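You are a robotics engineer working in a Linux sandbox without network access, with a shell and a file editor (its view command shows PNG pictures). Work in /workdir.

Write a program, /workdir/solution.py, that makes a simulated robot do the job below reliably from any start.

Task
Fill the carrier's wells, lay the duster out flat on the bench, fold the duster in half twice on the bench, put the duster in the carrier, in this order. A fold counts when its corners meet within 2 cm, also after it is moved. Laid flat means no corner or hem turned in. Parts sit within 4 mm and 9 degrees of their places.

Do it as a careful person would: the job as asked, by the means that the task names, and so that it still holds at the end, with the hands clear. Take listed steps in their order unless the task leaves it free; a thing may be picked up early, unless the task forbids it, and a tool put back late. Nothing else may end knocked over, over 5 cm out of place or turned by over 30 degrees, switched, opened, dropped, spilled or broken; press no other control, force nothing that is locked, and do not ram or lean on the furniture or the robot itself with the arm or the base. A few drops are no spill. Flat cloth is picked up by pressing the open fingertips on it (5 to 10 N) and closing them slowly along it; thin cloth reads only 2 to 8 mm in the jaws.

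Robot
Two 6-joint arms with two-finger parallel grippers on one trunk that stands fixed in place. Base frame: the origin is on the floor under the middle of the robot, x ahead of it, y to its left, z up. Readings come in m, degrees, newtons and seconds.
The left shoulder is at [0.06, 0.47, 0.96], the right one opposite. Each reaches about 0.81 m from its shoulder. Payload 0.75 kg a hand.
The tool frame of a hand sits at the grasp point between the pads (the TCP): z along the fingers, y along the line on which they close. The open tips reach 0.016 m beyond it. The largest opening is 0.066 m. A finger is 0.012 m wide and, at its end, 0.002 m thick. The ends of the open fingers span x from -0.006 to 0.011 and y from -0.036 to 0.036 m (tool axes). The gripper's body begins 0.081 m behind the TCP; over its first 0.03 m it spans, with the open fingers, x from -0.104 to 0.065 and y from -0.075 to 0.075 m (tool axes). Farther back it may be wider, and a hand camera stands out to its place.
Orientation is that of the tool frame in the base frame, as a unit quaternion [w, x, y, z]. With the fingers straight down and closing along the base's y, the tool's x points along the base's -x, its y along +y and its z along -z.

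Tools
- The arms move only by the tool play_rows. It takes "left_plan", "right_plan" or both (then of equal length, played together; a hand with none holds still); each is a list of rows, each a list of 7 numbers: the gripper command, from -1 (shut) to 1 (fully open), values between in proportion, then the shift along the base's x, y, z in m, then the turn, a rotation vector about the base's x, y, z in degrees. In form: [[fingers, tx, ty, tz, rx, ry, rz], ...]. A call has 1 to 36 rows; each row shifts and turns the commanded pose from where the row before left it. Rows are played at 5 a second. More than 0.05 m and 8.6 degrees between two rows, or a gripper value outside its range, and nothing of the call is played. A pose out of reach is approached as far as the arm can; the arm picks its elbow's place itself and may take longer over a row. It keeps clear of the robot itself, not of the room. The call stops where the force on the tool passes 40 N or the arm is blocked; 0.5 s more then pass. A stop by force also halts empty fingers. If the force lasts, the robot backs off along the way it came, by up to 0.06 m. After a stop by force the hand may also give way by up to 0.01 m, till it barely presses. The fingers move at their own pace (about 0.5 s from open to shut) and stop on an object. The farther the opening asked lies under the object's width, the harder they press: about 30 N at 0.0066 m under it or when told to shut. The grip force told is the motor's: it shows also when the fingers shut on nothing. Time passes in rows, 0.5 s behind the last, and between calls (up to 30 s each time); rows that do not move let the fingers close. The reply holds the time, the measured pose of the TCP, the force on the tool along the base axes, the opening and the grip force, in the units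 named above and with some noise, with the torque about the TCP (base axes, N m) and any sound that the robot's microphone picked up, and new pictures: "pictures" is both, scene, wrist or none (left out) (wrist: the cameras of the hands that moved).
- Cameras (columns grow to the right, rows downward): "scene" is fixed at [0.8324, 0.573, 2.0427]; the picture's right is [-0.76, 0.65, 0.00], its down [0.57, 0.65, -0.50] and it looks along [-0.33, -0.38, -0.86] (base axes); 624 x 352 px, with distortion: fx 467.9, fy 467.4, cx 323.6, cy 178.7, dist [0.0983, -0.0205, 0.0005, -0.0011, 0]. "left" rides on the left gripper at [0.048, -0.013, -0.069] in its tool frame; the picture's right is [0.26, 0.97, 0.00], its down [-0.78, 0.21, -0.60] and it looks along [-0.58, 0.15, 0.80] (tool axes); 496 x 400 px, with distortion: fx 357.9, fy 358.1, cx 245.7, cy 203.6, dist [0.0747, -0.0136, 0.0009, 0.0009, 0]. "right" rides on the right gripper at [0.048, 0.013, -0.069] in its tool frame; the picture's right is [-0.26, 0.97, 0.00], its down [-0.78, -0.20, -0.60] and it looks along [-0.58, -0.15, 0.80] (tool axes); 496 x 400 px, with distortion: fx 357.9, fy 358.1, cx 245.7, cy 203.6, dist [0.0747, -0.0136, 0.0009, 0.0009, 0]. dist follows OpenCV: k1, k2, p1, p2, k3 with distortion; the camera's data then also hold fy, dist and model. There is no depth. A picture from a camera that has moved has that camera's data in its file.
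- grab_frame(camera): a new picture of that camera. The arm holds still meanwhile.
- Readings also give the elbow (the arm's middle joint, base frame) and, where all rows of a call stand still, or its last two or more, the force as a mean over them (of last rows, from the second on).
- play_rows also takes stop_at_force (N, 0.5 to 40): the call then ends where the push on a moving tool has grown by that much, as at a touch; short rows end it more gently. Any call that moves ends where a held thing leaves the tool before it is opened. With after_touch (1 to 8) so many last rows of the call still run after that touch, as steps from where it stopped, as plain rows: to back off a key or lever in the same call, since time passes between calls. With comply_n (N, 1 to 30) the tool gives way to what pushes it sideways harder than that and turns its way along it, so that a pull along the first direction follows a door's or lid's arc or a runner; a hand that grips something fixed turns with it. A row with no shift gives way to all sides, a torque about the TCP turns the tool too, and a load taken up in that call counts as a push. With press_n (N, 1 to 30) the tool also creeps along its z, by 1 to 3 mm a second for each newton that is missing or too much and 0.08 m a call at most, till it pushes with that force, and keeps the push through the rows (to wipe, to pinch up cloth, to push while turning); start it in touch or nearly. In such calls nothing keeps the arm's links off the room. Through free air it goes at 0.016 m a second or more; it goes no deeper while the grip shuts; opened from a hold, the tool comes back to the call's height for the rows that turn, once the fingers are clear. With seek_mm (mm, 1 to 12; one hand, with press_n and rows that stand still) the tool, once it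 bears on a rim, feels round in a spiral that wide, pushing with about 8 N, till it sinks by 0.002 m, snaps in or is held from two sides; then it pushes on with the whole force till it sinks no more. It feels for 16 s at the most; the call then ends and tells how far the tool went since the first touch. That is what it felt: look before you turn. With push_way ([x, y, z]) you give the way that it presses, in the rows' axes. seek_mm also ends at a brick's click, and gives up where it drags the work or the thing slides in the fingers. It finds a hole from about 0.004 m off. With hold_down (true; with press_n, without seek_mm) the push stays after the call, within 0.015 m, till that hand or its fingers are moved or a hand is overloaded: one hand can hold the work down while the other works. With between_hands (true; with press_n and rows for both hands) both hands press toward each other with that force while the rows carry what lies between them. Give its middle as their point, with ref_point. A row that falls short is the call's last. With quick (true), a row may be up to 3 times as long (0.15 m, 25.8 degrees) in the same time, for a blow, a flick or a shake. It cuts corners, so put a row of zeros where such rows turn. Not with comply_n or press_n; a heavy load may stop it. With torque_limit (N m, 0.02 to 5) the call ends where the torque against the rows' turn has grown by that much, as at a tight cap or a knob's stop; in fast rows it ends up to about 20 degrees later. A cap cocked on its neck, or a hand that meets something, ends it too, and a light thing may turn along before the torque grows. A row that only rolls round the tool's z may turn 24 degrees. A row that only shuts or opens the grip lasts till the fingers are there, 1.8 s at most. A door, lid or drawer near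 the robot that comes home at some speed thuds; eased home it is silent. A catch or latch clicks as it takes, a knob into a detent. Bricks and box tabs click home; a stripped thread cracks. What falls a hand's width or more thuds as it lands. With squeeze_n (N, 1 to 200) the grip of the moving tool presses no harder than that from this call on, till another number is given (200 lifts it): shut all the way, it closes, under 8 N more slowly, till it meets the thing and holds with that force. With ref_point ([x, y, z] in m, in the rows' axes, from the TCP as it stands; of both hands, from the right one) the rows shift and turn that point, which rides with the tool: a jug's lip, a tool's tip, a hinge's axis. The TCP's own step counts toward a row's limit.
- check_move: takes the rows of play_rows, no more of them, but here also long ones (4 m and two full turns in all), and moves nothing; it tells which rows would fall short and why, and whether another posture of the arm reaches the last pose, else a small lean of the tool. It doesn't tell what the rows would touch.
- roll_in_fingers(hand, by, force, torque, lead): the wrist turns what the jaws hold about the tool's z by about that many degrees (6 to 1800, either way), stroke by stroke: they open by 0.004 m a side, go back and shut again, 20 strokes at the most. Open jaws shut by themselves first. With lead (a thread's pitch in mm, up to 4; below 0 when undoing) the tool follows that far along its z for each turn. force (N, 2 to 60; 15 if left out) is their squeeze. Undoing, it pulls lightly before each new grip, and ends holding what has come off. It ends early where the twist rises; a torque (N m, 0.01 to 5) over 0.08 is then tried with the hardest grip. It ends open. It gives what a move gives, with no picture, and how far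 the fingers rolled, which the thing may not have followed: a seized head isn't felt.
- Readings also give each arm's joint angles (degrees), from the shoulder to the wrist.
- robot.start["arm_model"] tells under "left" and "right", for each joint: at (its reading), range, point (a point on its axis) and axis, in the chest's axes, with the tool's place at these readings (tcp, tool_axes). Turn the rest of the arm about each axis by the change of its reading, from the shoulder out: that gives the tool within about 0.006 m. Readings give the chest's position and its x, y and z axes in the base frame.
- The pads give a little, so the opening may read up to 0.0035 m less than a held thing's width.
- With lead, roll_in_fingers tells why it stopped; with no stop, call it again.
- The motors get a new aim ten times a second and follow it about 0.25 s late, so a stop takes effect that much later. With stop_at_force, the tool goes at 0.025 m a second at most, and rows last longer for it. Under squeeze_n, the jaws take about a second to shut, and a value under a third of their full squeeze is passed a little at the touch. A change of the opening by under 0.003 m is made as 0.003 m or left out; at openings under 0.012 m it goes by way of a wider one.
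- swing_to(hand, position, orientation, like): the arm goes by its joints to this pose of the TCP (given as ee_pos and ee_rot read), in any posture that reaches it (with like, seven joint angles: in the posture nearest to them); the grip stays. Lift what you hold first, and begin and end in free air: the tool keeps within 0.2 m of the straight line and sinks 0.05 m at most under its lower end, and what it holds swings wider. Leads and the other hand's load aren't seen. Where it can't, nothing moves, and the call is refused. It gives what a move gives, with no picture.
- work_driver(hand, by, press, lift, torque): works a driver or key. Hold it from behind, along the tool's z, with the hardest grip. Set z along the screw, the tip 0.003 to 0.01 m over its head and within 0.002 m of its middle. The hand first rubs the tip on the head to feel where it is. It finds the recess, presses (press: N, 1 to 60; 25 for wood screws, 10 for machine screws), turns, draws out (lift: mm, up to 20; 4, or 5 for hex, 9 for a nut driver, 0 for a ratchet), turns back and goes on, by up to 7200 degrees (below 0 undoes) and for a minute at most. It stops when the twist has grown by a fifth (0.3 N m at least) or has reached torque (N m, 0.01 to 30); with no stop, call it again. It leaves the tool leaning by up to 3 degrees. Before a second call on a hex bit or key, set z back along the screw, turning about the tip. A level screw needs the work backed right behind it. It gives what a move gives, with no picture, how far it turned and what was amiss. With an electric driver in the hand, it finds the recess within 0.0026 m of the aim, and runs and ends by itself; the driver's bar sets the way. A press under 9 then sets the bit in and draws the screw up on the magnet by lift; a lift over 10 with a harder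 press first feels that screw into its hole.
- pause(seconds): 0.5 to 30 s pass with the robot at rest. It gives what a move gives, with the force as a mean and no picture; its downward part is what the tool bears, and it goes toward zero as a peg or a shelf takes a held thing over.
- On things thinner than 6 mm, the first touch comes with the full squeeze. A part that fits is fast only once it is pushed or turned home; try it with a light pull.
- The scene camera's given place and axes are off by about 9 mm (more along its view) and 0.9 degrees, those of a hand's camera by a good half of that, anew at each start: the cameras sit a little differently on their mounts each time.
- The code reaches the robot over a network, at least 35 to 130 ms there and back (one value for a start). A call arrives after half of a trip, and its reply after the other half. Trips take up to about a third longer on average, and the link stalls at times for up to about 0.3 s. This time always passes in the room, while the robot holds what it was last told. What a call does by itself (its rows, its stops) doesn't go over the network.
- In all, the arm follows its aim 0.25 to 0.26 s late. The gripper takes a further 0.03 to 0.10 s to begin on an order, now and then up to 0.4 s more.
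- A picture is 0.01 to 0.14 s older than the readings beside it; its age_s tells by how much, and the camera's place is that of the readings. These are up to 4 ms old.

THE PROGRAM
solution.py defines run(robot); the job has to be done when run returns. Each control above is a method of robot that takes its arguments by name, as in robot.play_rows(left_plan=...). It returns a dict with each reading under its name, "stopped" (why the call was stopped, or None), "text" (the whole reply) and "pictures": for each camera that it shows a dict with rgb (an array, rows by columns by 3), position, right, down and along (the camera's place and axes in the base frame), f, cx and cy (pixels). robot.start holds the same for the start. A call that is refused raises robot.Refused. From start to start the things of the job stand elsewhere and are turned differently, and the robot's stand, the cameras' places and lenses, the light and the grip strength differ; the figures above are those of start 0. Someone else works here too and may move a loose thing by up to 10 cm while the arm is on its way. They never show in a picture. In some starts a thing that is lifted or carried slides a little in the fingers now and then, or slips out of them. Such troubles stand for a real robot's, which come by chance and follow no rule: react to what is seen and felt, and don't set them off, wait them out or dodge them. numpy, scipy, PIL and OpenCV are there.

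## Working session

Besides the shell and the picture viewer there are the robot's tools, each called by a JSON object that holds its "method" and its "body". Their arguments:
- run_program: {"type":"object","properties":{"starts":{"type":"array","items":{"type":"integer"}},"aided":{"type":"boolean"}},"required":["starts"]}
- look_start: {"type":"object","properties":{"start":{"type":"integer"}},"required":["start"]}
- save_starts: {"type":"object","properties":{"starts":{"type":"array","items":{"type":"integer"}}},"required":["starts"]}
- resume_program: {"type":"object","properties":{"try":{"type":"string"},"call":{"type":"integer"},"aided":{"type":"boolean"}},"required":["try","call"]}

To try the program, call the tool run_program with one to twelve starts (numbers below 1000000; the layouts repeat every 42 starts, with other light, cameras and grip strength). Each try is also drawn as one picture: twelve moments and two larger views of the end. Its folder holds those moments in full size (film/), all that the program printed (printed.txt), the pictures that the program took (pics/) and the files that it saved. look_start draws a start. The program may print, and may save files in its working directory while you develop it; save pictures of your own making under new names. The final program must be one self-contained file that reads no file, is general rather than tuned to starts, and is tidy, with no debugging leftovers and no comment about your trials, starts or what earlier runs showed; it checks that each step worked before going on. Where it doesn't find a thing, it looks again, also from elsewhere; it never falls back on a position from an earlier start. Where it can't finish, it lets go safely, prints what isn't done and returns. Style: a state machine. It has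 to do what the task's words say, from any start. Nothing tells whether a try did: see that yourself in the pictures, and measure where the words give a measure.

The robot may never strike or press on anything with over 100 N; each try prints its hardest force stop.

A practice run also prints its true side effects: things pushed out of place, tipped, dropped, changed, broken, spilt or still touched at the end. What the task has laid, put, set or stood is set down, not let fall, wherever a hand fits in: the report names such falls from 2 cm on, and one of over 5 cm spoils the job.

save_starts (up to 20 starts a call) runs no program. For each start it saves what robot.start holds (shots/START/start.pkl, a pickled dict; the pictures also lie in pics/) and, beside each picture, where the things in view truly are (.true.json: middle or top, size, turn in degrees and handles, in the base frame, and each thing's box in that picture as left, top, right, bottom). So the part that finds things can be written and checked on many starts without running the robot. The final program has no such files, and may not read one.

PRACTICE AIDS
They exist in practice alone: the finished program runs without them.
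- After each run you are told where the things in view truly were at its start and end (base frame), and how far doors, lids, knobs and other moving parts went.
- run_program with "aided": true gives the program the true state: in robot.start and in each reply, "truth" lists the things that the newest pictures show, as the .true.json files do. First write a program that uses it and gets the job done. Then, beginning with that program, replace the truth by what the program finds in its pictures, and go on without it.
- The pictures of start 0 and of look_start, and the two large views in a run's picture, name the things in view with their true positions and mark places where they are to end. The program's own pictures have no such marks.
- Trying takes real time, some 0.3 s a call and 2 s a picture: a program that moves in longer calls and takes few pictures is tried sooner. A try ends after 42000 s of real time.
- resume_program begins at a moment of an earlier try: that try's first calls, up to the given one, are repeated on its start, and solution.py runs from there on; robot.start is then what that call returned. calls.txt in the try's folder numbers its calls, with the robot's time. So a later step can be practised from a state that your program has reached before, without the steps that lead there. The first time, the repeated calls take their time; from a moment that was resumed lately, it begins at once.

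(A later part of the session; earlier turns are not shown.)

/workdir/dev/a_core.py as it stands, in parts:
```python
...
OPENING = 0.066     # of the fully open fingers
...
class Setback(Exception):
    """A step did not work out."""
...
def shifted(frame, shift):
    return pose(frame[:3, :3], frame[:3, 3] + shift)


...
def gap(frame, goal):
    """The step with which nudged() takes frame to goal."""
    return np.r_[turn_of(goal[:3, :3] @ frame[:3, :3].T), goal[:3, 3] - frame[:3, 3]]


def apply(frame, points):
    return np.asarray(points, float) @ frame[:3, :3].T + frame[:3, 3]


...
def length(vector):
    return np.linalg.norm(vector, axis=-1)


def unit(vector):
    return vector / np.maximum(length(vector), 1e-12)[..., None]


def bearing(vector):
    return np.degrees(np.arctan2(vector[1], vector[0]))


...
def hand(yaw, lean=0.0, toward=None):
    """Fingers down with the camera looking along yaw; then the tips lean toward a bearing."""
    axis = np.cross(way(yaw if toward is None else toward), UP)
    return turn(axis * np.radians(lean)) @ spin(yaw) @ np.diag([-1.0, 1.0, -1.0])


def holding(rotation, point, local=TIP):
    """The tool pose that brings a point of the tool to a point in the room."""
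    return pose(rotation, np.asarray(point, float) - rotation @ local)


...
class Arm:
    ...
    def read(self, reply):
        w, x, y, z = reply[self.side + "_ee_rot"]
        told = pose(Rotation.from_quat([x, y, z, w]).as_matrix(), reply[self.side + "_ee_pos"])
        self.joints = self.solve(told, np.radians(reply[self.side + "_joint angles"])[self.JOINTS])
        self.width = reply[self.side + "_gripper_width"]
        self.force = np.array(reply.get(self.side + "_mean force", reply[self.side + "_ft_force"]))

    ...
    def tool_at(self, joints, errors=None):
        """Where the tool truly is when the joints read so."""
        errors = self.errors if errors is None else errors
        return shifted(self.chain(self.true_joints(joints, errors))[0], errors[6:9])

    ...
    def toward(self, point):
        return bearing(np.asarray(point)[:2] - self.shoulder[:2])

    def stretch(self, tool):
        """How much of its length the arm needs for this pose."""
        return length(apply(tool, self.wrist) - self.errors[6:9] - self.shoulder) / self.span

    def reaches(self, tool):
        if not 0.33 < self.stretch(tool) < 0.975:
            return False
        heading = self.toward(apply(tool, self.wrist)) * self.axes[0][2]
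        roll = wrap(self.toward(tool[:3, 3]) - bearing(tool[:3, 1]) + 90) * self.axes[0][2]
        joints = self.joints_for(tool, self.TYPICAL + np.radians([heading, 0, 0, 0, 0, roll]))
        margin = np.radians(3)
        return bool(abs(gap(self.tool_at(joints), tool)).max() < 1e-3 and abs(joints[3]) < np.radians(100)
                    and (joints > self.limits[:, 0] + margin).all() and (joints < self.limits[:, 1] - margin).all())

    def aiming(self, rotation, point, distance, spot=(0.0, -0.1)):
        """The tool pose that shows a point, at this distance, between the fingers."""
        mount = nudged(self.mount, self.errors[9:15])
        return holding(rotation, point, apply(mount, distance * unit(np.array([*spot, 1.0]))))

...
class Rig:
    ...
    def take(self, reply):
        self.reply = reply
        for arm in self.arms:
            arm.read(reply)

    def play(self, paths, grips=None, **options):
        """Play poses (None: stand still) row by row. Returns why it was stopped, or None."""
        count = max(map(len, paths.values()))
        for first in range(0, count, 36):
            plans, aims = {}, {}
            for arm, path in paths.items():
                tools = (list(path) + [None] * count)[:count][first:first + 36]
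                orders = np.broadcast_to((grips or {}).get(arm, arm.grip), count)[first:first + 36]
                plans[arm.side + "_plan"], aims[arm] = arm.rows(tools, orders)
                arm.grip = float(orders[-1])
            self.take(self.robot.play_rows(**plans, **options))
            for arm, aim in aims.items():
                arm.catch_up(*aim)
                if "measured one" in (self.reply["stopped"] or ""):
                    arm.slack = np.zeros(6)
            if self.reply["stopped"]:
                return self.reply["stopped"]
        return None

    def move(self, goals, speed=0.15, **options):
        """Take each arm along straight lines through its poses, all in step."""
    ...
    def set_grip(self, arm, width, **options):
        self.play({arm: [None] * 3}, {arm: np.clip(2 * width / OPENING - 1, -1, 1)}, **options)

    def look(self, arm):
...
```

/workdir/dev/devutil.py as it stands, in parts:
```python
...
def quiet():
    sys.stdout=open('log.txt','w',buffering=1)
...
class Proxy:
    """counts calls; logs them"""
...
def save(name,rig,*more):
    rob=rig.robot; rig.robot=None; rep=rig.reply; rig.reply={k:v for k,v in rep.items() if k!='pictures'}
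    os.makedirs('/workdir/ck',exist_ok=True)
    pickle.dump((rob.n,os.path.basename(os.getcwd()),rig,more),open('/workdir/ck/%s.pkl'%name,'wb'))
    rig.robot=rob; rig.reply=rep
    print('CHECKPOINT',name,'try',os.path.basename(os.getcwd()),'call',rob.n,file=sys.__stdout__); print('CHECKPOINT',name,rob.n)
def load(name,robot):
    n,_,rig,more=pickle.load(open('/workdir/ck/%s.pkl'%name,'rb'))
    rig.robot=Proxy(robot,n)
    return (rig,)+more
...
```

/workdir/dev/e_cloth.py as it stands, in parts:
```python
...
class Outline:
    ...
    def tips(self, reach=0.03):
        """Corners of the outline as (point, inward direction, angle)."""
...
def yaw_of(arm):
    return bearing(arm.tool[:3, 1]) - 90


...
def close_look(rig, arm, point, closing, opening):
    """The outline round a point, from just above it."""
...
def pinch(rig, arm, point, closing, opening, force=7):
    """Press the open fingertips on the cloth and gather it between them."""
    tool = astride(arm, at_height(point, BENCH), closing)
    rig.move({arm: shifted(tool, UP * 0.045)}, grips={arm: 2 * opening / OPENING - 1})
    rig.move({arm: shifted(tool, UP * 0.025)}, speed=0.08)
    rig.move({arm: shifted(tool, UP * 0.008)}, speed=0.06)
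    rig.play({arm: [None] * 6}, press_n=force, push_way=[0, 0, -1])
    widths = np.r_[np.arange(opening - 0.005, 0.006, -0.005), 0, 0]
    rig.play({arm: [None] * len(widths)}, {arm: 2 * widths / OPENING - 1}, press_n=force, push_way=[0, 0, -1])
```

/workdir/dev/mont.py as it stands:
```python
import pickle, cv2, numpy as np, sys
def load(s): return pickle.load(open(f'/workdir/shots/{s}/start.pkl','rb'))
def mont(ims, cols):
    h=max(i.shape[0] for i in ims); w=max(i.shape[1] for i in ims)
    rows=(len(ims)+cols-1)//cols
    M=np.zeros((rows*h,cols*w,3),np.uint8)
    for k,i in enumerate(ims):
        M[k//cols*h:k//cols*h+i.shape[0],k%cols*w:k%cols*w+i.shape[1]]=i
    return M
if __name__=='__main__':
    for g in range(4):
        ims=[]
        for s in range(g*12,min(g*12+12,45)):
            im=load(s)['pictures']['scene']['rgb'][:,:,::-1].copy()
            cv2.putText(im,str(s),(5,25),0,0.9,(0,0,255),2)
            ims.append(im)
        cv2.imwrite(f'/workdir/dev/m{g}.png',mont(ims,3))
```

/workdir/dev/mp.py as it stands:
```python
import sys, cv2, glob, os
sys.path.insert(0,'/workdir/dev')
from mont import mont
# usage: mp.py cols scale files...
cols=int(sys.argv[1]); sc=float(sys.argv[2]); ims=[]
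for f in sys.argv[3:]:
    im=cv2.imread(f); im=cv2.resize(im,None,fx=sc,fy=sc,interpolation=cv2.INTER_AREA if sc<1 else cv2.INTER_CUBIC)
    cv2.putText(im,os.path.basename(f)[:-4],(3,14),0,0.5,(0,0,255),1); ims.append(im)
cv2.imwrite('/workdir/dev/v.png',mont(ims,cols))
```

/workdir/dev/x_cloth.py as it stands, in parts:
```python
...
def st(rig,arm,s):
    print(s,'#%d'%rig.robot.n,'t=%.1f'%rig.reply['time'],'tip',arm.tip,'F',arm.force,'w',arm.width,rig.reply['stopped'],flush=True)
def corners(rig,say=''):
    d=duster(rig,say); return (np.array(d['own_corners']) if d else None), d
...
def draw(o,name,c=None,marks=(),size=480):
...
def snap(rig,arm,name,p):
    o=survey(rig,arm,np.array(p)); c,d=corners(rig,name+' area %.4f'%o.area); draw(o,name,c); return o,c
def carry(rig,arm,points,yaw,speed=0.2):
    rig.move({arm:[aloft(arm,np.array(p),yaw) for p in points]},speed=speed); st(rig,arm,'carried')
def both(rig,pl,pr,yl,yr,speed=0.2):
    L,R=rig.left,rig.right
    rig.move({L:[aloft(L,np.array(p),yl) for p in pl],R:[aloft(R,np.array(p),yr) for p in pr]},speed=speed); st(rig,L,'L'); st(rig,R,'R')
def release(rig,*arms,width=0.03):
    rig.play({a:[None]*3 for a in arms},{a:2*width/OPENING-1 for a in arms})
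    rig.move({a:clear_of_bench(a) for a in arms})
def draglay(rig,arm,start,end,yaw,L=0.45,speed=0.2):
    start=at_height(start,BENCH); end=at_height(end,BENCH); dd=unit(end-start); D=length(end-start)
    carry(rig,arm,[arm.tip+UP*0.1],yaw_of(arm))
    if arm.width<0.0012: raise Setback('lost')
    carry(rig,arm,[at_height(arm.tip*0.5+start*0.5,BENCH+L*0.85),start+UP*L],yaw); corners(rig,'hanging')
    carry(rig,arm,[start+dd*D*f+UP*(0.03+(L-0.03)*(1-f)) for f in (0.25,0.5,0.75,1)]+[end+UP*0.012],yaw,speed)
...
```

View /workdir/dev/v.png

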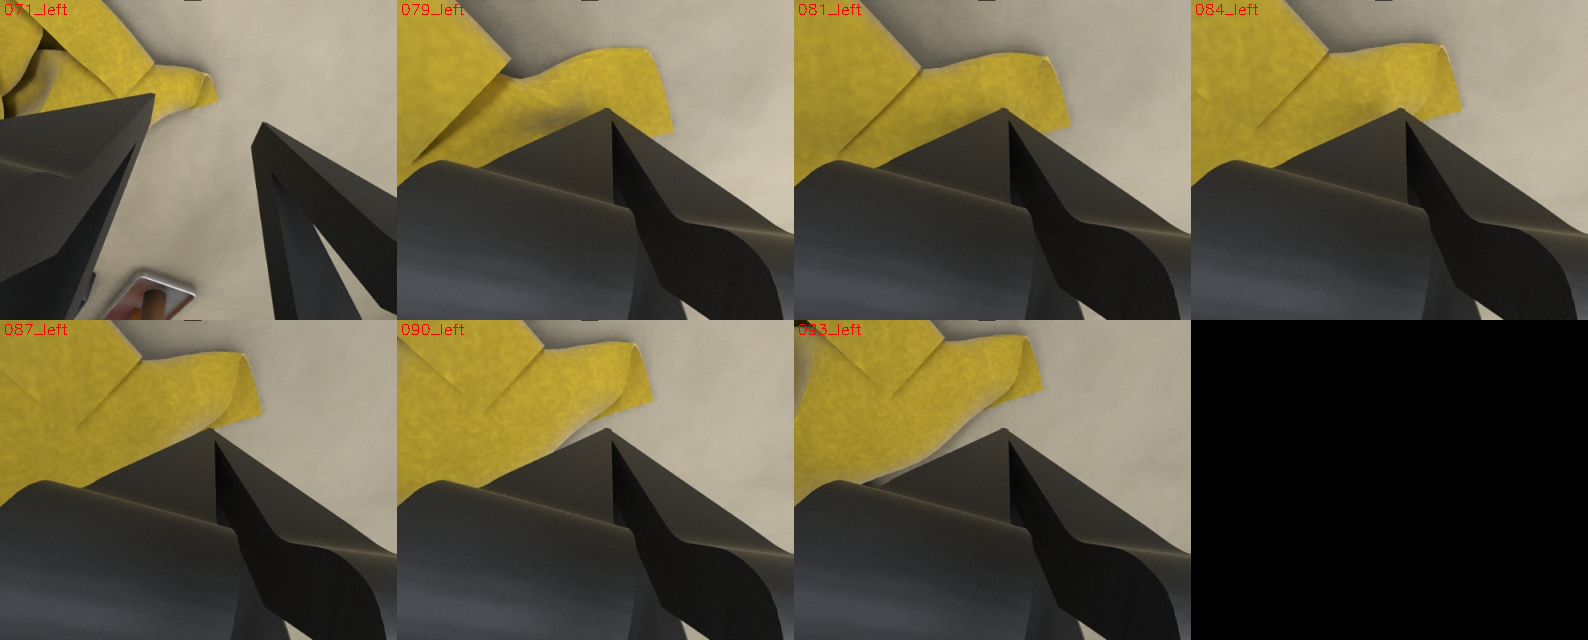

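```bash
cd /workdir; cat >> dev/x_cloth.py <<'EOF'
def take_tip(rig,arm,p,u,name,opening=0.035,inset=0.03,rel=90):
    for k in range(3):
        o=close_look(rig,arm,p+0.02*u,bearing(u)+rel,0.066)
        t=min(o.tips(0.035),key=lambda t:length(t[0]-p)); print('tip moved',t[0]-p,t[2])
        p,u=t[:2]; q=p+(inset+0.008*k)*u; c,d=corners(rig); w=way(bearing(u)+rel); draw(o,name+str(k),c,[q+w*opening/2,q-w*opening/2])
        pinch(rig,arm,q,bearing(w),opening); st(rig,arm,'pinched aim %s'%q); rig.look(arm)
        rig.move({arm:shifted(arm.tool,UP*0.03)},speed=0.08); st(rig,arm,'lifted')
        if arm.width>0.0012: return
    raise Setback('no hold')
EOF
cat > solution.py <<'EOF'
import sys; sys.path.insert(0,'/workdir/dev')
from x_cloth import *
def run(robot):
    quiet()
    rig,cal=load('k1_1',robot); L=rig.left; R=rig.right
    C=cal.carrier; W=lambda x,y: apply(C,(x,y+0.065,0))
    p=np.array([0.5136,0.148,0.74]); u=way(-168)
    take_tip(rig,L,p,u,'1a')
    draglay(rig,L,W(-0.1,0.2),W(0.15,0.58),-45); release(rig,L)
    o,c=snap(rig,L,'2',W(0.05,0.4)); save('k2_1',rig,cal)
    e=sorted(o.tips(),key=lambda t:t[0]@way(55))
    take_tip(rig,L,*e[-1][:2],'2a'); take_tip(rig,R,*e[0][:2],'2b')
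    both(rig,[L.tip+UP*0.1],[R.tip+UP*0.1],yaw_of(L),yaw_of(R))
    both(rig,[(0.5,0.36,1.02)],[(0.5,0.02,1.02)],yaw_of(L)+35,yaw_of(R)+35); corners(rig,'hang'); save('k3_1',rig,cal)
    for y in (0.38,0.39,0.40,0.41):
        both(rig,[(0.5,y,1.02)],[(0.5,0.02,1.02)],yaw_of(L),yaw_of(R),0.05); corners(rig,'hang')
EOF
```

```text
(no output)
```

{"method": "resume_program", "body": {"try": "016_start1", "call": 53, "aided": true}}

```text
start 1: the program crashed; ended at 178 s after 34 calls; force stops 0; side effects: hc cloth is still touched; picture: runs/018_start1/film.png
truly, at the start (base frame, m): screen spray middle [0.57, -0.365, 0.796], turned -93.0 degrees; contact cleaner middle [0.578, -0.236, 0.791], turned -93.0 degrees; dusting brush middle [0.585, -0.111, 0.784], turned -93.0 degrees; heat paste middle [0.566, -0.43, 0.767], turned -93.0 degrees; solder dispenser middle [0.574, -0.3, 0.775], turned -93.0 degrees; fuse pack middle [0.581, -0.171, 0.77], turned -93.0 degrees; duster middle [0.51, 0.17, 0.761], its own corners [[0.484, 0.178, 0.741], [0.426, 0.112, 0.761], [0.634, 0.136, 0.741], [0.552, 0.273, 0.742]], 24% lying open; bench top [0.577, -0.206, 0.74], turned -93.0 degrees; carrier top [0.389, -0.21, 0.744], turned -93.0 degrees; house-call carrier middle [0.385, -0.275, 0.757], turned -93.0 degrees; long steel tray middle [0.576, -0.27, 0.746], turned -93.0 degrees; folded blue t-shirt middle [0.436, -0.683, 0.769], turned -92.0 degrees; folded blue t-shirt middle [0.442, -0.691, 0.749], turned -95.0 degrees
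truly, at the end (base frame, m): screen spray middle [0.57, -0.365, 0.796], turned -93.0 degrees; contact cleaner middle [0.578, -0.236, 0.791], turned -93.0 degrees; dusting brush middle [0.585, -0.111, 0.784], turned -93.0 degrees; heat paste middle [0.566, -0.43, 0.767], turned -93.0 degrees; solder dispenser middle [0.574, -0.3, 0.775], turned -93.0 degrees; fuse pack middle [0.581, -0.171, 0.77], turned -93.0 degrees; duster middle [0.444, 0.279, 0.756], its own corners [[0.43, 0.142, 0.741], [0.592, 0.41, 0.763], [0.496, 0.181, 0.748], [0.459, 0.258, 0.741]], 28% lying open; carrier top [0.389, -0.21, 0.744], turned -93.0 degrees; blue plug middle [0.616, 0.578, 0.746], turned -93.0 degrees; blue lead middle [0.485, 0.584, 0.743]; white plug middle [0.622, 0.633, 0.746], turned -93.0 degrees; white lead middle [0.488, 0.639, 0.743]; blue plug middle [0.354, 0.593, 0.746], turned -93.0 degrees; yellow plug middle [0.617, 0.688, 0.746], turned -93.0 degrees; yellow lead middle [0.491, 0.694, 0.743]; white plug middle [0.354, 0.648, 0.746], turned -93.0 degrees
CHECKPOINT k2_1 try 018_start1 call 74
Traceback (most recent call last):
  File "solution.py", line 12, in run
    take_tip(rig,L,*e[-1][:2],'2a'); take_tip(rig,R,*e[0][:2],'2b')
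                                     ~~~~~~~~^^^^^^^^^^^^^^^^^^^^^^
  File "/workdir/dev/x_cloth.py", line 53, in take_tip
    pinch(rig,arm,q,bearing(w),opening); st(rig,arm,'pinched aim %s'%q); rig.look(arm)
    ~~~~~^^^^^^^^^^^^^^^^^^^^^^^^^^^^^^
  File "/workdir/dev/e_cloth.py", line 134, in pinch
    tool = astride(arm, at_height(point, BENCH), closing)
  File "/workdir/dev/e_cloth.py", line 115, in astride
    raise Setback("a place on the duster is out of reach")
a_core.Setback: a place on the duster is out of reach
```

```bash
cd /workdir; d=$(ls -d runs/*_start* | tail -1); cat $d/log.txt | cut -c1-200;  python3 dev/mp.py 4 0.85 $d/top_*.png $(ls $d/pics/*scene.png | tail -5 | sed -n '1p;3p;5p')
```

```text
tip moved [-0.0026  0.0038  0.    ] 77.2245498508714
 #56 open 0.24 top 0.797 own [[0.458, 0.137, 0.774], [0.521, 0.154, 0.741], [0.475, 0.052, 0.759], [0.34, 0.191, 0.743]] {}
   #61 play_rows t=129.8 stopped: stopped in row 4 (left hand): the held thing left the tool; the commanded pose is now the measured one
pinched aim [0.4827 0.142  0.74  ] #61 t=129.8 tip [0.483  0.1411 0.7421] F [-1.4   0.43  9.51] w 0.0146 stopped in row 4 (left hand): the held thing left the tool; the commanded pose is now the measu
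lifted #63 t=136.9 tip [0.4827 0.141  0.7687] F [ 1.6 -0.7 -4.2] w 0.0017 None
carried #64 t=138.2 tip [0.4856 0.1402 0.8682] F [ 0.4 -1.6 -3.5] w 0.0017 None
carried #65 t=142.1 tip [ 0.3001 -0.0168  1.1906] F [ 0.4 -1.1 -1.4] w 0.0017 None
hanging #66 open 0.12 top 1.219 own [[0.317, -0.036, 0.897], [0.331, -0.035, 1.201], [0.307, -0.111, 0.984], [0.313, -0.018, 0.952]] {}
carried #67 t=146.7 tip [0.5613 0.3608 0.752 ] F [-4.3  1.4  1.1] w 0.0017 None
2 area 0.0308 #74 open 0.29 top 0.795 own [[0.43, 0.142, 0.741], [0.601, 0.399, 0.744], [0.494, 0.179, 0.75], [0.459, 0.258, 0.741]] {}
CHECKPOINT k2_1 74
tip moved [ 0.0008 -0.0082  0.    ] 76.78836773946594
 #77 open 0.29 top 0.795 own [[0.43, 0.142, 0.741], [0.601, 0.399, 0.744], [0.494, 0.179, 0.75], [0.459, 0.258, 0.741]] {}
pinched aim [0.5678 0.3839 0.74  ] #82 t=171.9 tip [0.5693 0.3804 0.7434] F [ 1.45 -0.85  9.33] w 0.002 None
lifted #84 t=173.7 tip [0.5668 0.3818 0.771 ] F [ 0.6 -0.4 -2.9] w 0.002 None
tip moved [0.0437 0.0253 0.    ] 122.438693221994
 #87 open 0.28 top 0.803 own [[0.43, 0.142, 0.741], [0.592, 0.41, 0.763], [0.496, 0.181, 0.748], [0.459, 0.258, 0.741]] {}
```

View /workdir/dev/v.png

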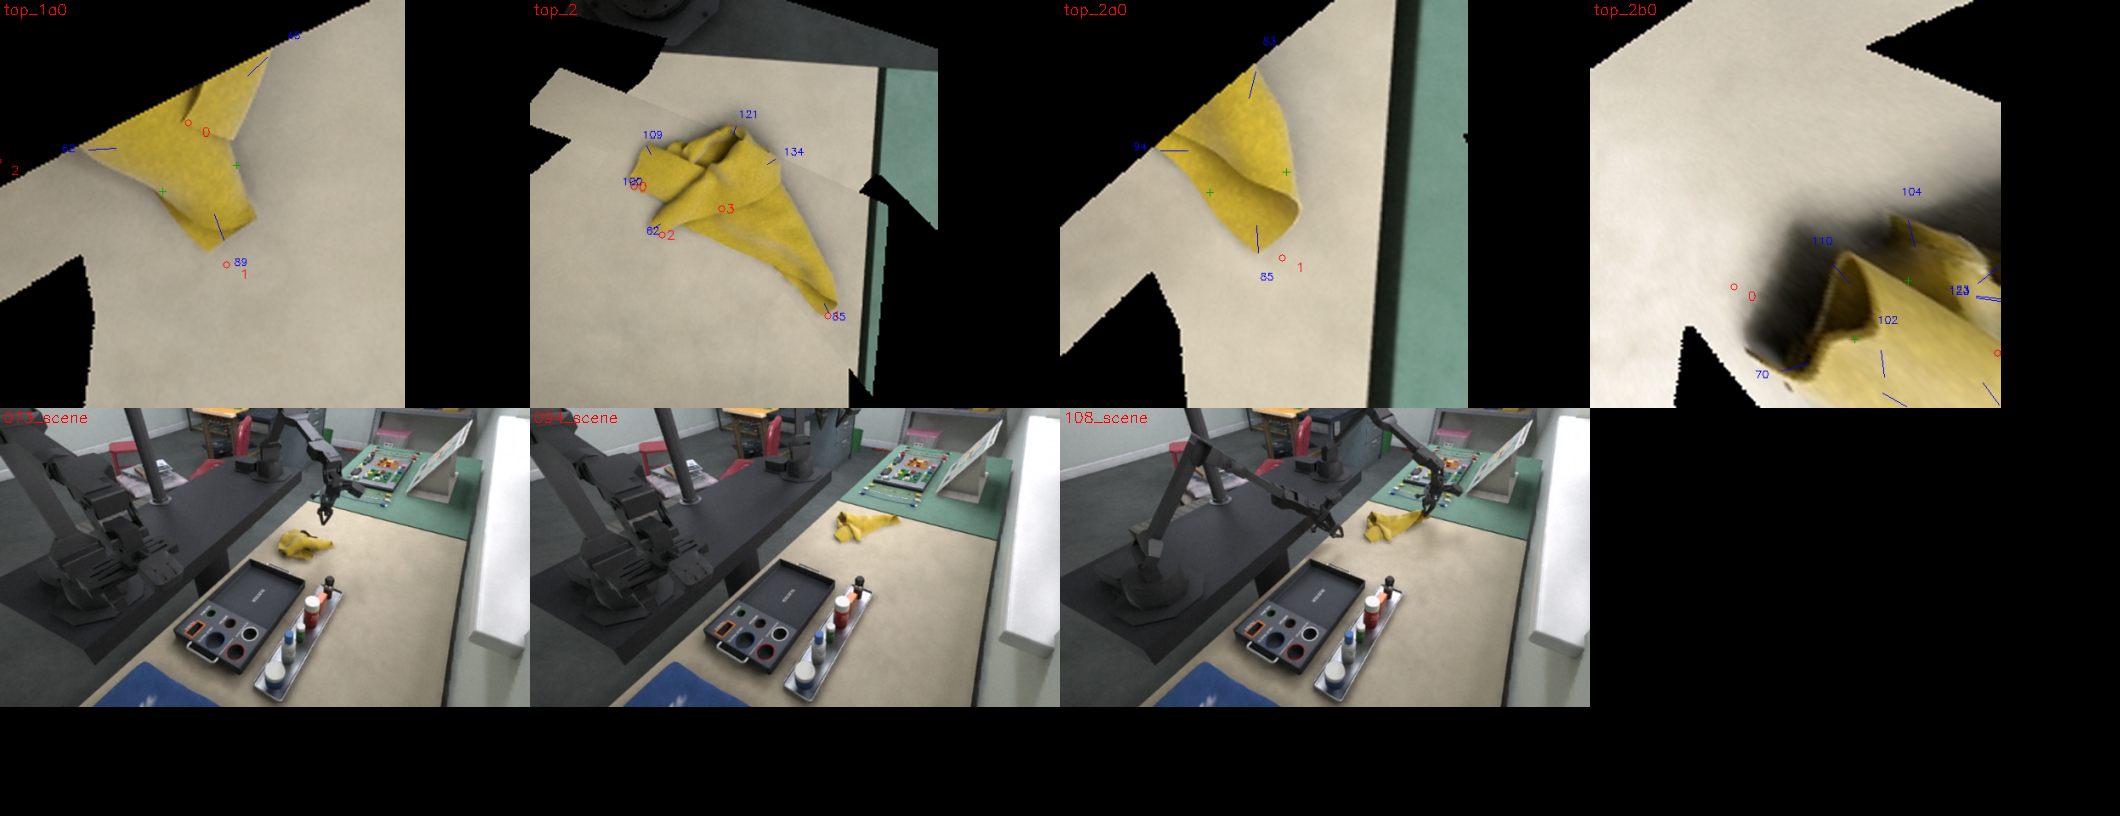

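```bash
cd /workdir; cat >> dev/x_cloth.py <<'EOF'
def adopt(rig,robot,n):
    rig.robot=Proxy(robot,n); rig.take(robot.start)
    for a in rig.arms: a.slack=np.zeros(6); a.grip=-1. if a.width<0.01 else 2*a.width/OPENING-1
def sidelook(rig,arm,p,dist=0.4):
    t=arm.toward(p)
    for lean in (55,50,45,40,35,30):
        for d in (dist,dist+0.05,dist+0.1):
            T=arm.aiming(hand(t,lean),p,d,(0,-0.1))
            if arm.reaches(T) and T[2,3]>0.92:
                rig.move({arm:T},speed=0.25,grips={arm:1}); return rig.look(arm)
EOF
cat > solution.py <<'EOF'
import sys; sys.path.insert(0,'/workdir/dev')
from x_cloth import *
def run(robot):
    quiet()
    rig,cal=load('k1_1',robot); L=rig.left; R=rig.right; adopt(rig,robot,66)
    carry(rig,L,[(0.45,0.1,1.24)],-45)
    sidelook(rig,R,np.array([0.45,0.1,1.04])); corners(rig,'before')
    for amp,vec in ((0.06,UP),(0.12,UP),(0.1,way(45))):
        P=L.tool
        path=[shifted(P,-vec*amp),P]*4
        rows=[[-1,*map(float,s*vec*amp),0,0,0] for s in (-1,0,1,0)*3]
        rig.take(rig.robot.play_rows(left_plan=rows,quick=True)); st(rig,L,'shaken')
        rig.robot.pause(seconds=1); rig.look(R); corners(rig,'after')
EOF
```

```text
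(no output)
```

{"method": "resume_program", "body": {"try": "018_start1", "call": 66, "aided": true}}

```text
start 1: the program ran to its end; ended at 165 s after 16 calls; force stops 0; side effects: hc cloth is still touched; picture: runs/019_start1/film.png
truly, at the start (base frame, m): screen spray middle [0.57, -0.365, 0.796], turned -93.0 degrees; contact cleaner middle [0.578, -0.236, 0.791], turned -93.0 degrees; dusting brush middle [0.585, -0.111, 0.784], turned -93.0 degrees; heat paste middle [0.566, -0.43, 0.767], turned -93.0 degrees; solder dispenser middle [0.574, -0.3, 0.775], turned -93.0 degrees; fuse pack middle [0.581, -0.171, 0.77], turned -93.0 degrees; duster middle [0.51, 0.17, 0.761], its own corners [[0.484, 0.178, 0.741], [0.426, 0.112, 0.761], [0.634, 0.136, 0.741], [0.552, 0.273, 0.742]], 24% lying open; bench top [0.577, -0.206, 0.74], turned -93.0 degrees; carrier top [0.389, -0.21, 0.744], turned -93.0 degrees; house-call carrier middle [0.385, -0.275, 0.757], turned -93.0 degrees; long steel tray middle [0.576, -0.27, 0.746], turned -93.0 degrees; folded blue t-shirt middle [0.436, -0.683, 0.769], turned -92.0 degrees; folded blue t-shirt middle [0.442, -0.691, 0.749], turned -95.0 degrees
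truly, at the end (base frame, m): screen spray middle [0.57, -0.365, 0.796], turned -93.0 degrees; contact cleaner middle [0.578, -0.236, 0.791], turned -93.0 degrees; dusting brush middle [0.585, -0.111, 0.784], turned -93.0 degrees; heat paste middle [0.566, -0.43, 0.767], turned -93.0 degrees; solder dispenser middle [0.574, -0.3, 0.775], turned -93.0 degrees; fuse pack middle [0.581, -0.171, 0.77], turned -93.0 degrees; duster middle [0.455, 0.138, 1.063], its own corners [[0.448, 0.1, 0.956], [0.487, 0.092, 1.28], [0.544, 0.082, 1.023], [0.437, 0.179, 0.845]], 14% lying open; carrier top [0.389, -0.21, 0.744], turned -93.0 degrees; house-call carrier middle [0.385, -0.275, 0.757], turned -93.0 degrees
```

```bash
cd /workdir; d=$(ls -d runs/*_start* | tail -1); cat $d/log.txt | cut -c1-200;  python3 dev/mp.py 4 1 $(ls $d/pics/*right.png | tail -4)
```

```text
carried #67 t=143.8 tip [0.4488 0.1053 1.2595] F [-0.5  0.4 -3.4] w 0.0017 None
before #70 open 0.13 top 1.285 own [[0.49, 0.091, 0.961], [0.477, 0.092, 1.278], [0.507, 0.046, 1.041], [0.481, 0.167, 1.004]] {}
shaken #71 t=151.2 tip [0.4457 0.1077 1.2674] F [-4.7  4.9 -5.9] w 0.0017 None
after #74 open 0.13 top 1.292 own [[0.493, 0.09, 0.968], [0.473, 0.095, 1.286], [0.5, 0.044, 1.047], [0.458, 0.186, 0.982]] {}
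shaken #75 t=157.5 tip [0.4462 0.1086 1.2732] F [-5.   3.8 -6.7] w 0.0017 None
after #78 open 0.13 top 1.299 own [[0.491, 0.089, 0.974], [0.474, 0.095, 1.292], [0.497, 0.043, 1.054], [0.45, 0.189, 0.983]] {}
shaken #79 t=162.9 tip [0.4566 0.1028 1.2608] F [ 3.4 -4.2  2.4] w 0.0017 None
after #82 open 0.14 top 1.286 own [[0.452, 0.103, 0.955], [0.487, 0.092, 1.28], [0.545, 0.093, 1.023], [0.43, 0.178, 0.845]] {}
```

View /workdir/dev/v.png

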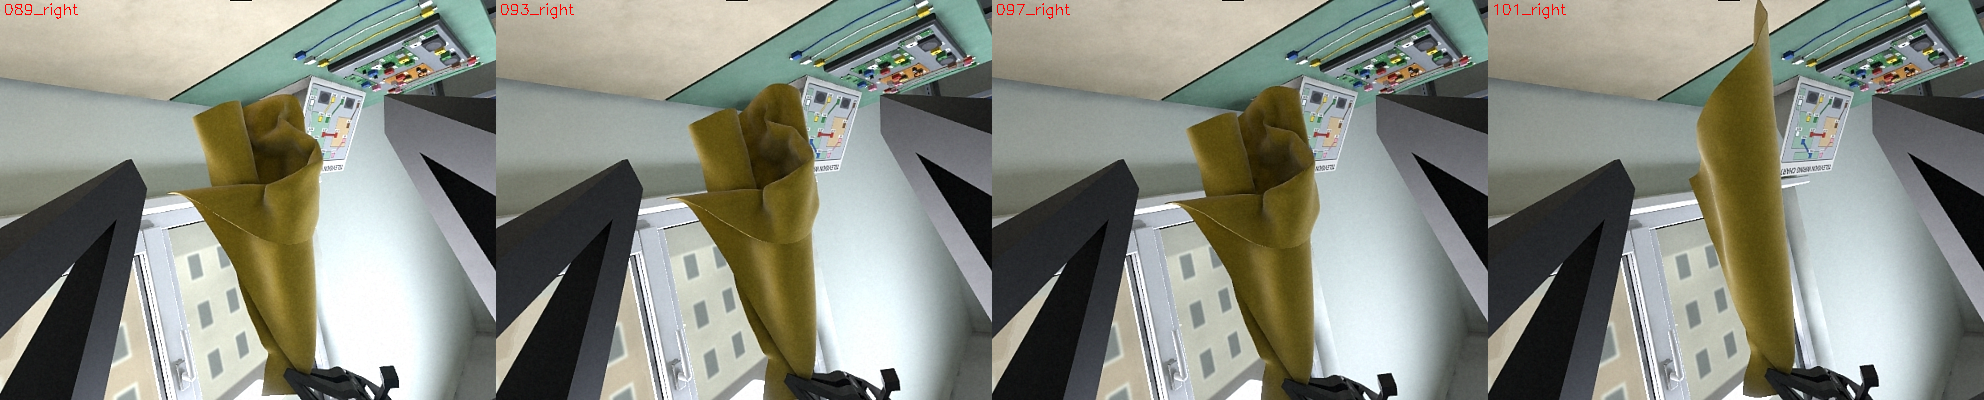

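```bash
cd /workdir; cat > solution.py <<'EOF'
import sys; sys.path.insert(0,'/workdir/dev')
from x_cloth import *
def run(robot):
    quiet()
    rig,cal=load('k1_1',robot); L=rig.left; R=rig.right; adopt(rig,robot,82)
    carry(rig,L,[(0.38,0.02,1.26)],yaw_of(L))
    for k in range(3):
        rig.robot.pause(seconds=1); c,d=corners(rig)
    p=c[3]+[-0.007,-0.006,0]+unit(c[1]-c[3])*0.025
    rot=hand(R.toward(p),75)
    G=holding(rot,p,np.array([0.003,0,0.0]))
    print(R.reaches(G),R.stretch(G))
    rig.move({R:[shifted(G,-rot[:,2]*0.13+UP*0.06),shifted(G,-rot[:,2]*0.1)]}); rig.look(R)
    rig.move({R:G},speed=0.08); rig.look(R); rig.set_grip(R,0); rig.look(R); st(rig,R,'shut'); corners(rig)
    both(rig,[(0.45,0.2,1.15),(0.5,0.36,1.02)],[(0.42,0.0,0.93),(0.5,0.02,1.02)],0,70); corners(rig,'hang'); save('k3_1',rig,cal)
    for y in (0.38,0.39,0.40,0.41):
        both(rig,[(0.5,y,1.02)],[(0.5,0.02,1.02)],0,70,0.05); corners(rig,'hang')
EOF
```

```text
(no output)
```

{"method": "resume_program", "body": {"try": "019_start1", "call": 82, "aided": true}}

```text
start 1: the program ran to its end; ended at 195 s after 24 calls; force stops 0; side effects: hc cloth is still touched; picture: runs/020_start1/film.png
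truly, at the start (base frame, m): screen spray middle [0.57, -0.365, 0.796], turned -93.0 degrees; contact cleaner middle [0.578, -0.236, 0.791], turned -93.0 degrees; dusting brush middle [0.585, -0.111, 0.784], turned -93.0 degrees; heat paste middle [0.566, -0.43, 0.767], turned -93.0 degrees; solder dispenser middle [0.574, -0.3, 0.775], turned -93.0 degrees; fuse pack middle [0.581, -0.171, 0.77], turned -93.0 degrees; duster middle [0.51, 0.17, 0.761], its own corners [[0.484, 0.178, 0.741], [0.426, 0.112, 0.761], [0.634, 0.136, 0.741], [0.552, 0.273, 0.742]], 24% lying open; bench top [0.577, -0.206, 0.74], turned -93.0 degrees; carrier top [0.389, -0.21, 0.744], turned -93.0 degrees; house-call carrier middle [0.385, -0.275, 0.757], turned -93.0 degrees; long steel tray middle [0.576, -0.27, 0.746], turned -93.0 degrees; folded blue t-shirt middle [0.436, -0.683, 0.769], turned -92.0 degrees; folded blue t-shirt middle [0.442, -0.691, 0.749], turned -95.0 degrees
truly, at the end (base frame, m): screen spray middle [0.57, -0.365, 0.796], turned -93.0 degrees; contact cleaner middle [0.578, -0.236, 0.791], turned -93.0 degrees; dusting brush middle [0.585, -0.111, 0.784], turned -93.0 degrees; heat paste middle [0.566, -0.43, 0.767], turned -93.0 degrees; solder dispenser middle [0.574, -0.3, 0.775], turned -93.0 degrees; fuse pack middle [0.581, -0.171, 0.77], turned -93.0 degrees; duster middle [0.486, 0.235, 0.969], its own corners [[0.459, 0.243, 0.79], [0.539, 0.422, 1.008], [0.513, 0.23, 0.858], [0.518, 0.028, 0.976]], 18% lying open; carrier top [0.389, -0.21, 0.744], turned -93.0 degrees; blue lead middle [0.485, 0.584, 0.743]; blue plug middle [0.616, 0.578, 0.746], turned -93.0 degrees; white lead middle [0.488, 0.639, 0.743]; white plug middle [0.622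, 0.633, 0.746], turned -93.0 degrees; yellow lead middle [0.491, 0.694, 0.743]; yellow plug middle [0.617, 0.688, 0.746], turned -93.0 degrees; long steel tray middle [0.576, -0.27, 0.746], turned -93.0 degrees
CHECKPOINT k3_1 try 020_start1 call 98
```

```bash
cd /workdir; d=$(ls -d runs/*_start* | tail -1); cat $d/log.txt | cut -c1-200;  python3 dev/mp.py 3 1 $(ls $d/pics/*right.png | tail -3) $(ls $d/pics/*scene.png | tail -6 | sed -n '1p;2p;6p')
```

```text
carried #83 t=166.7 tip [0.3693 0.0204 1.2645] F [ 4.  -5.9  3.9] w 0.0017 None
 #85 open 0.15 top 1.29 own [[0.375, 0.004, 0.959], [0.399, 0.011, 1.287], [0.464, 0.034, 1.03], [0.333, 0.09, 0.845]] {}
 #87 open 0.15 top 1.29 own [[0.371, -0.002, 0.959], [0.4, 0.012, 1.287], [0.46, 0.038, 1.029], [0.302, 0.054, 0.846]] {}
 #89 open 0.14 top 1.29 own [[0.36, -0.002, 0.96], [0.399, 0.011, 1.287], [0.458, 0.024, 1.027], [0.318, 0.064, 0.845]] {}
True 0.63975431418679
shut #95 t=180.3 tip [0.3057 0.0347 0.8898] F [-1.33 -2.35  1.93] w 0.002 None
 #96 open 0.14 top 1.29 own [[0.364, -0.004, 0.96], [0.399, 0.011, 1.287], [0.459, 0.023, 1.027], [0.316, 0.06, 0.845]] {}
L #97 t=182.2 tip [0.4051 0.0972 1.2196] F [ 4.4 -4.6  4. ] w 0.0017 None
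R #97 t=182.2 tip [0.3444 0.022  0.8989] F [-6.5  4.9 -1.8] w 0.002 None
hang #98 open 0.15 top 1.245 own [[0.406, 0.103, 0.915], [0.444, 0.098, 1.233], [0.482, 0.11, 0.979], [0.35, 0.034, 0.853]] {}
CHECKPOINT k3_1 98
L #99 t=184.6 tip [0.4125 0.1302 1.2075] F [ 4.6 -4.5  3.3] w 0.0017 None
R #99 t=184.6 tip [0.3533 0.0236 0.9088] F [-1.7 -2.4 -0.2] w 0.002 None
hang #100 open 0.13 top 1.233 own [[0.425, 0.135, 0.905], [0.452, 0.132, 1.219], [0.48, 0.141, 0.966], [0.368, 0.033, 0.864]] {}
L #101 t=192.3 tip [0.4905 0.3943 1.0257] F [-6.5  0.6 -2.8] w 0.0017 None
R #101 t=192.3 tip [0.5006 0.0243 1.0194] F [-5.1 -7.  -2.4] w 0.002 None
hang #102 open 0.18 top 1.052 own [[0.468, 0.246, 0.781], [0.528, 0.408, 1.014], [0.514, 0.216, 0.863], [0.524, 0.031, 0.979]] {}
L #103 t=193.5 tip [0.4989 0.3989 1.0198] F [-5.7  0.3 -2.3] w 0.0017 None
R #103 t=193.5 tip [0.5001 0.0217 1.0223] F [7.2 9.1 0.3] w 0.002 None
hang #104 open 0.17 top 1.045 own [[0.469, 0.241, 0.782], [0.536, 0.412, 1.007], [0.518, 0.219, 0.859], [0.522, 0.028, 0.98]] {}
L #105 t=194.7 tip [0.5013 0.4098 1.0202] F [ 6.2 -1.9  1.2] w 0.0017 None
R #105 t=194.7 tip [0.4991 0.0215 1.0198] F [6.7 9.3 1.9] w 0.002 None
hang #106 open 0.18 top 1.046 own [[0.467, 0.242, 0.79], [0.539, 0.422, 1.008], [0.507, 0.23, 0.857], [0.518, 0.028, 0.975]] {}
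```

View /workdir/dev/v.png

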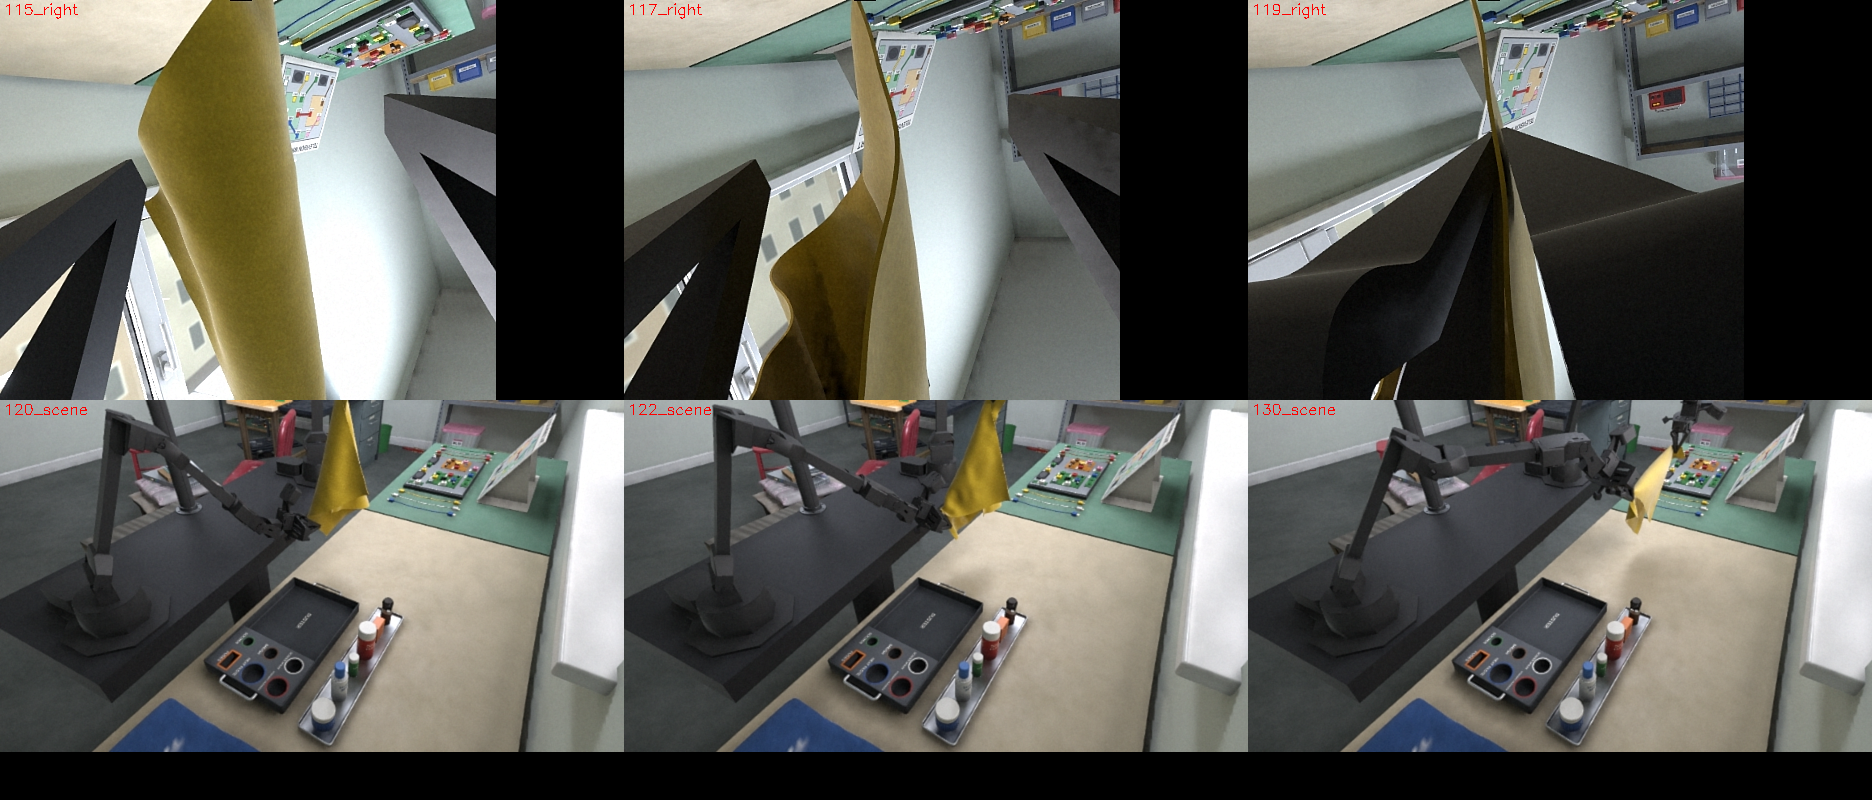

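```bash
cd /workdir; cat > solution.py <<'EOF'
import sys; sys.path.insert(0,'/workdir/dev')
from x_cloth import *
def odd(rig):
    print('   TEXT',[l for l in rig.reply['text'].split('\n') if not l.startswith(('left_e','right_e','left_w','right_w','left_g','right_g','left_f','right_f','chest','time','left_m','right_m'))], [k for k in rig.reply if not k.startswith(('left_','right_'))])
def run(robot):
    quiet()
    rig,cal=load('k1_1',robot); L=rig.left; R=rig.right; adopt(rig,robot,82)
    carry(rig,L,[(0.38,0.02,1.26)],yaw_of(L))
    rig.robot.pause(seconds=5); c,d=corners(rig)
    p=c[3]+[-0.007,-0.006,0]+unit(c[1]-c[3])*0.025
    rot=hand(R.toward(p),75)
    G=holding(rot,p,np.array([0.003,0,0.0]))
    rig.move({R:[shifted(G,-rot[:,2]*0.13+UP*0.06),shifted(G,-rot[:,2]*0.1)]}); print(gap(R.tool,shifted(G,-rot[:,2]*0.1))); odd(rig)
    rig.move({R:G},speed=0.08); print(gap(R.tool,G)); odd(rig);  rig.set_grip(R,0); print(gap(R.tool,G)); odd(rig)
    both(rig,[(0.45,0.2,1.15),(0.5,0.36,1.02)],[(0.42,0.0,0.93),(0.5,0.02,1.02)],0,70); odd(rig)
EOF
```

```text
(no output)
```

{"method": "resume_program", "body": {"try": "019_start1", "call": 82, "aided": true}}

```text
start 1: the program ran to its end; ended at 181 s after 7 calls; force stops 0; side effects: hc cloth is still touched; picture: runs/021_start1/film.png
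truly, at the start (base frame, m): screen spray middle [0.57, -0.365, 0.796], turned -93.0 degrees; contact cleaner middle [0.578, -0.236, 0.791], turned -93.0 degrees; dusting brush middle [0.585, -0.111, 0.784], turned -93.0 degrees; heat paste middle [0.566, -0.43, 0.767], turned -93.0 degrees; solder dispenser middle [0.574, -0.3, 0.775], turned -93.0 degrees; fuse pack middle [0.581, -0.171, 0.77], turned -93.0 degrees; duster middle [0.51, 0.17, 0.761], its own corners [[0.484, 0.178, 0.741], [0.426, 0.112, 0.761], [0.634, 0.136, 0.741], [0.552, 0.273, 0.742]], 24% lying open; bench top [0.577, -0.206, 0.74], turned -93.0 degrees; carrier top [0.389, -0.21, 0.744], turned -93.0 degrees; house-call carrier middle [0.385, -0.275, 0.757], turned -93.0 degrees; long steel tray middle [0.576, -0.27, 0.746], turned -93.0 degrees; folded blue t-shirt middle [0.436, -0.683, 0.769], turned -92.0 degrees; folded blue t-shirt middle [0.442, -0.691, 0.749], turned -95.0 degrees
truly, at the end (base frame, m): screen spray middle [0.57, -0.365, 0.796], turned -93.0 degrees; contact cleaner middle [0.578, -0.236, 0.791], turned -93.0 degrees; dusting brush middle [0.585, -0.111, 0.784], turned -93.0 degrees; heat paste middle [0.566, -0.43, 0.767], turned -93.0 degrees; solder dispenser middle [0.574, -0.3, 0.775], turned -93.0 degrees; fuse pack middle [0.581, -0.171, 0.77], turned -93.0 degrees; duster middle [0.471, 0.366, 0.845], its own corners [[0.484, 0.34, 0.741], [0.537, 0.379, 1.007], [0.561, 0.392, 0.786], [0.387, 0.26, 0.744]], 17% lying open; carrier top [0.389, -0.21, 0.744], turned -93.0 degrees; blue plug middle [0.616, 0.578, 0.746], turned -93.0 degrees; white lead middle [0.488, 0.639, 0.743]; white plug middle [0.622, 0.633, 0.746], turned -93.0 degrees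; long steel tray middle [0.576, -0.27, 0.746], turned -93.0 degrees; yellow lead middle [0.491, 0.694, 0.743]; yellow plug middle [0.617, 0.688, 0.746], turned -93.0 degrees
```

```bash
cd /workdir; d=$(ls -d runs/*_start* | tail -1); cat $d/log.txt | cut -c1-900
```

```text
carried #83 t=166.7 tip [0.3697 0.0203 1.2646] F [ 3.9 -5.9  3.9] w 0.0017 None
 #85 open 0.14 top 1.291 own [[0.37, -0.006, 0.96], [0.4, 0.011, 1.288], [0.46, 0.029, 1.028], [0.312, 0.059, 0.845]] {}
[ 0.2147 -0.1419  0.0913  0.0257  0.0672 -0.1301]
   TEXT ['left_joint angles: [54.8, 4.9, 0.0, 62.1, -1.6, 53.3, 8.3]', 'right_joint angles: [67.6, -17.2, 0.0, 133.4, -54.8, 3.8, 60.6]', "right hand out of reach, approached as far as the arm can: row 2 (row 2: the arm can't take that pose from this posture; short by 0.005 m and 0.0 degrees)", "right joints allow a turn about the tool's z of: [110.0, -260.0]"] ['stopped', 'text', 'time', 'right hand out of reach, approached as far as the arm can', "right joints allow a turn about the tool's z of", 'chest position', 'chest axes', 'truth', 'pictures']
[ 0.2352 -0.1505  0.0706  0.0679  0.1496 -0.1416]
   TEXT ['left_joint angles: [54.8, 4.9, 0.0, 62.1, -1.6, 53.3, 8.3]', 'right_joint angles: [67.2, -14.9, 0.0, 133.7, -60.4, 1.8, 65.8]', "right hand out of reach, approached as far as the arm can: row 1 (row 1: the arm can't take that pose from this posture; short by 0.005 m and 0.0 degrees)", "right joints allow a turn about the tool's z of: [130.0, -300.0]"] ['stopped', 'text', 'time', 'right hand out of reach, approached as far as the arm can', "right joints allow a turn about the tool's z of", 'chest position', 'chest axes', 'truth', 'pictures']
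[ 0.233  -0.1504  0.0663  0.068   0.1491 -0.1415]
   TEXT ['left_joint angles: [54.8, 4.9, 0.0, 62.1, -1.6, 53.3, 8.3]', 'right_joint angles: [67.1, -14.9, 0.0, 133.7, -62.7, 1.5, 67.9]', "right joints allow a turn about the tool's z of: [150.0, -280.0]"] ['stopped', 'text', 'time', "right joints allow a turn about the tool's z of", 'chest position', 'chest axes', 'truth', 'pictures']
L #89 t=180.8 tip [0.4989 0.3684 1.0188] F [-6.1  1.6 -2.4] w 0.0017 None
R #89 t=180.8 tip [0.498  0.0181 1.0054] F [ 0.9  1.  -2.2] w 0.0 None
   TEXT ['left_joint angles: [11.9, 20.7, 0.0, 66.8, -0.9, 94.3, 11.1]', 'right_joint angles: [48.6, 32.4, 0.0, 61.1, 3.5, 39.8, -25.0]', "left joints allow a turn about the tool's z of: [180.0, -160.0]", "right joints allow a turn about the tool's z of: [200.0, -150.0]"] ['stopped', 'text', 'time', "left joints allow a turn about the tool's z of", "right joints allow a turn about the tool's z of", 'chest position', 'chest axes', 'truth', 'pictures']
```

```bash
cd /workdir; python3 - <<'EOF'
s=open('dev/a_core.py').read()
s=s.replace('''        return bool(abs(gap(self.tool_at(joints), tool)).max() < 1e-3 and abs(joints[3]) < np.radians(100)
''','''        return bool(abs(gap(self.tool_at(joints), tool)).max() < 1e-3
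                    and abs(joints[3]) < np.radians(90) and joints[4] > np.radians(12)
''')
s=s.replace('''            if self.reply["stopped"]:
                return self.reply["stopped"]
''','''            if self.reply["stopped"] or "out of reach" in self.reply["text"]:
                return self.reply["stopped"] or "out of reach"
''')
open('dev/a_core.py','w').write(s)
s=open('dev/devutil.py').read()
s=s.replace("            return r\n","            if 'out of reach' in r.get('text',''): print('   #%d'%self.n,[l for l in r['text'].split('\\n') if 'out of reach' in l])\n            return r\n")
open('dev/devutil.py','w').write(s)
s=open('dev/e_cloth.py').read()
s=s.replace('''    rig.play({arm: [None] * len(widths)}, {arm: 2 * widths / OPENING - 1}, press_n=force, push_way=[0, 0, -1])
''','''    if rig.play({arm: [None] * len(widths)}, {arm: 2 * widths / OPENING - 1}, press_n=force, push_way=[0, 0, -1]):
        rig.set_grip(arm, 0)
''')
open('dev/e_cloth.py','w').write(s)
EOF
cat > solution.py <<'EOF'
import sys; sys.path.insert(0,'/workdir/dev')
from x_cloth import *
def run(robot):
    quiet()
    rig,cal=load('k1_1',robot); L=rig.left; R=rig.right; adopt(rig,robot,106)
    hs=[(0.54,0.98),(0.44,0.86),(0.36,0.785),(0.31,0.755)]
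    both(rig,[(x,0.40,z) for x,z in hs],[(x,0.02,z) for x,z in hs],0,70); corners(rig,'laid')
    release(rig,L)
    o,c=snap(rig,L,'3',(0.42,0.22,0.74)); save('k4_1',rig,cal)
EOF
```

```text
(no output)
```

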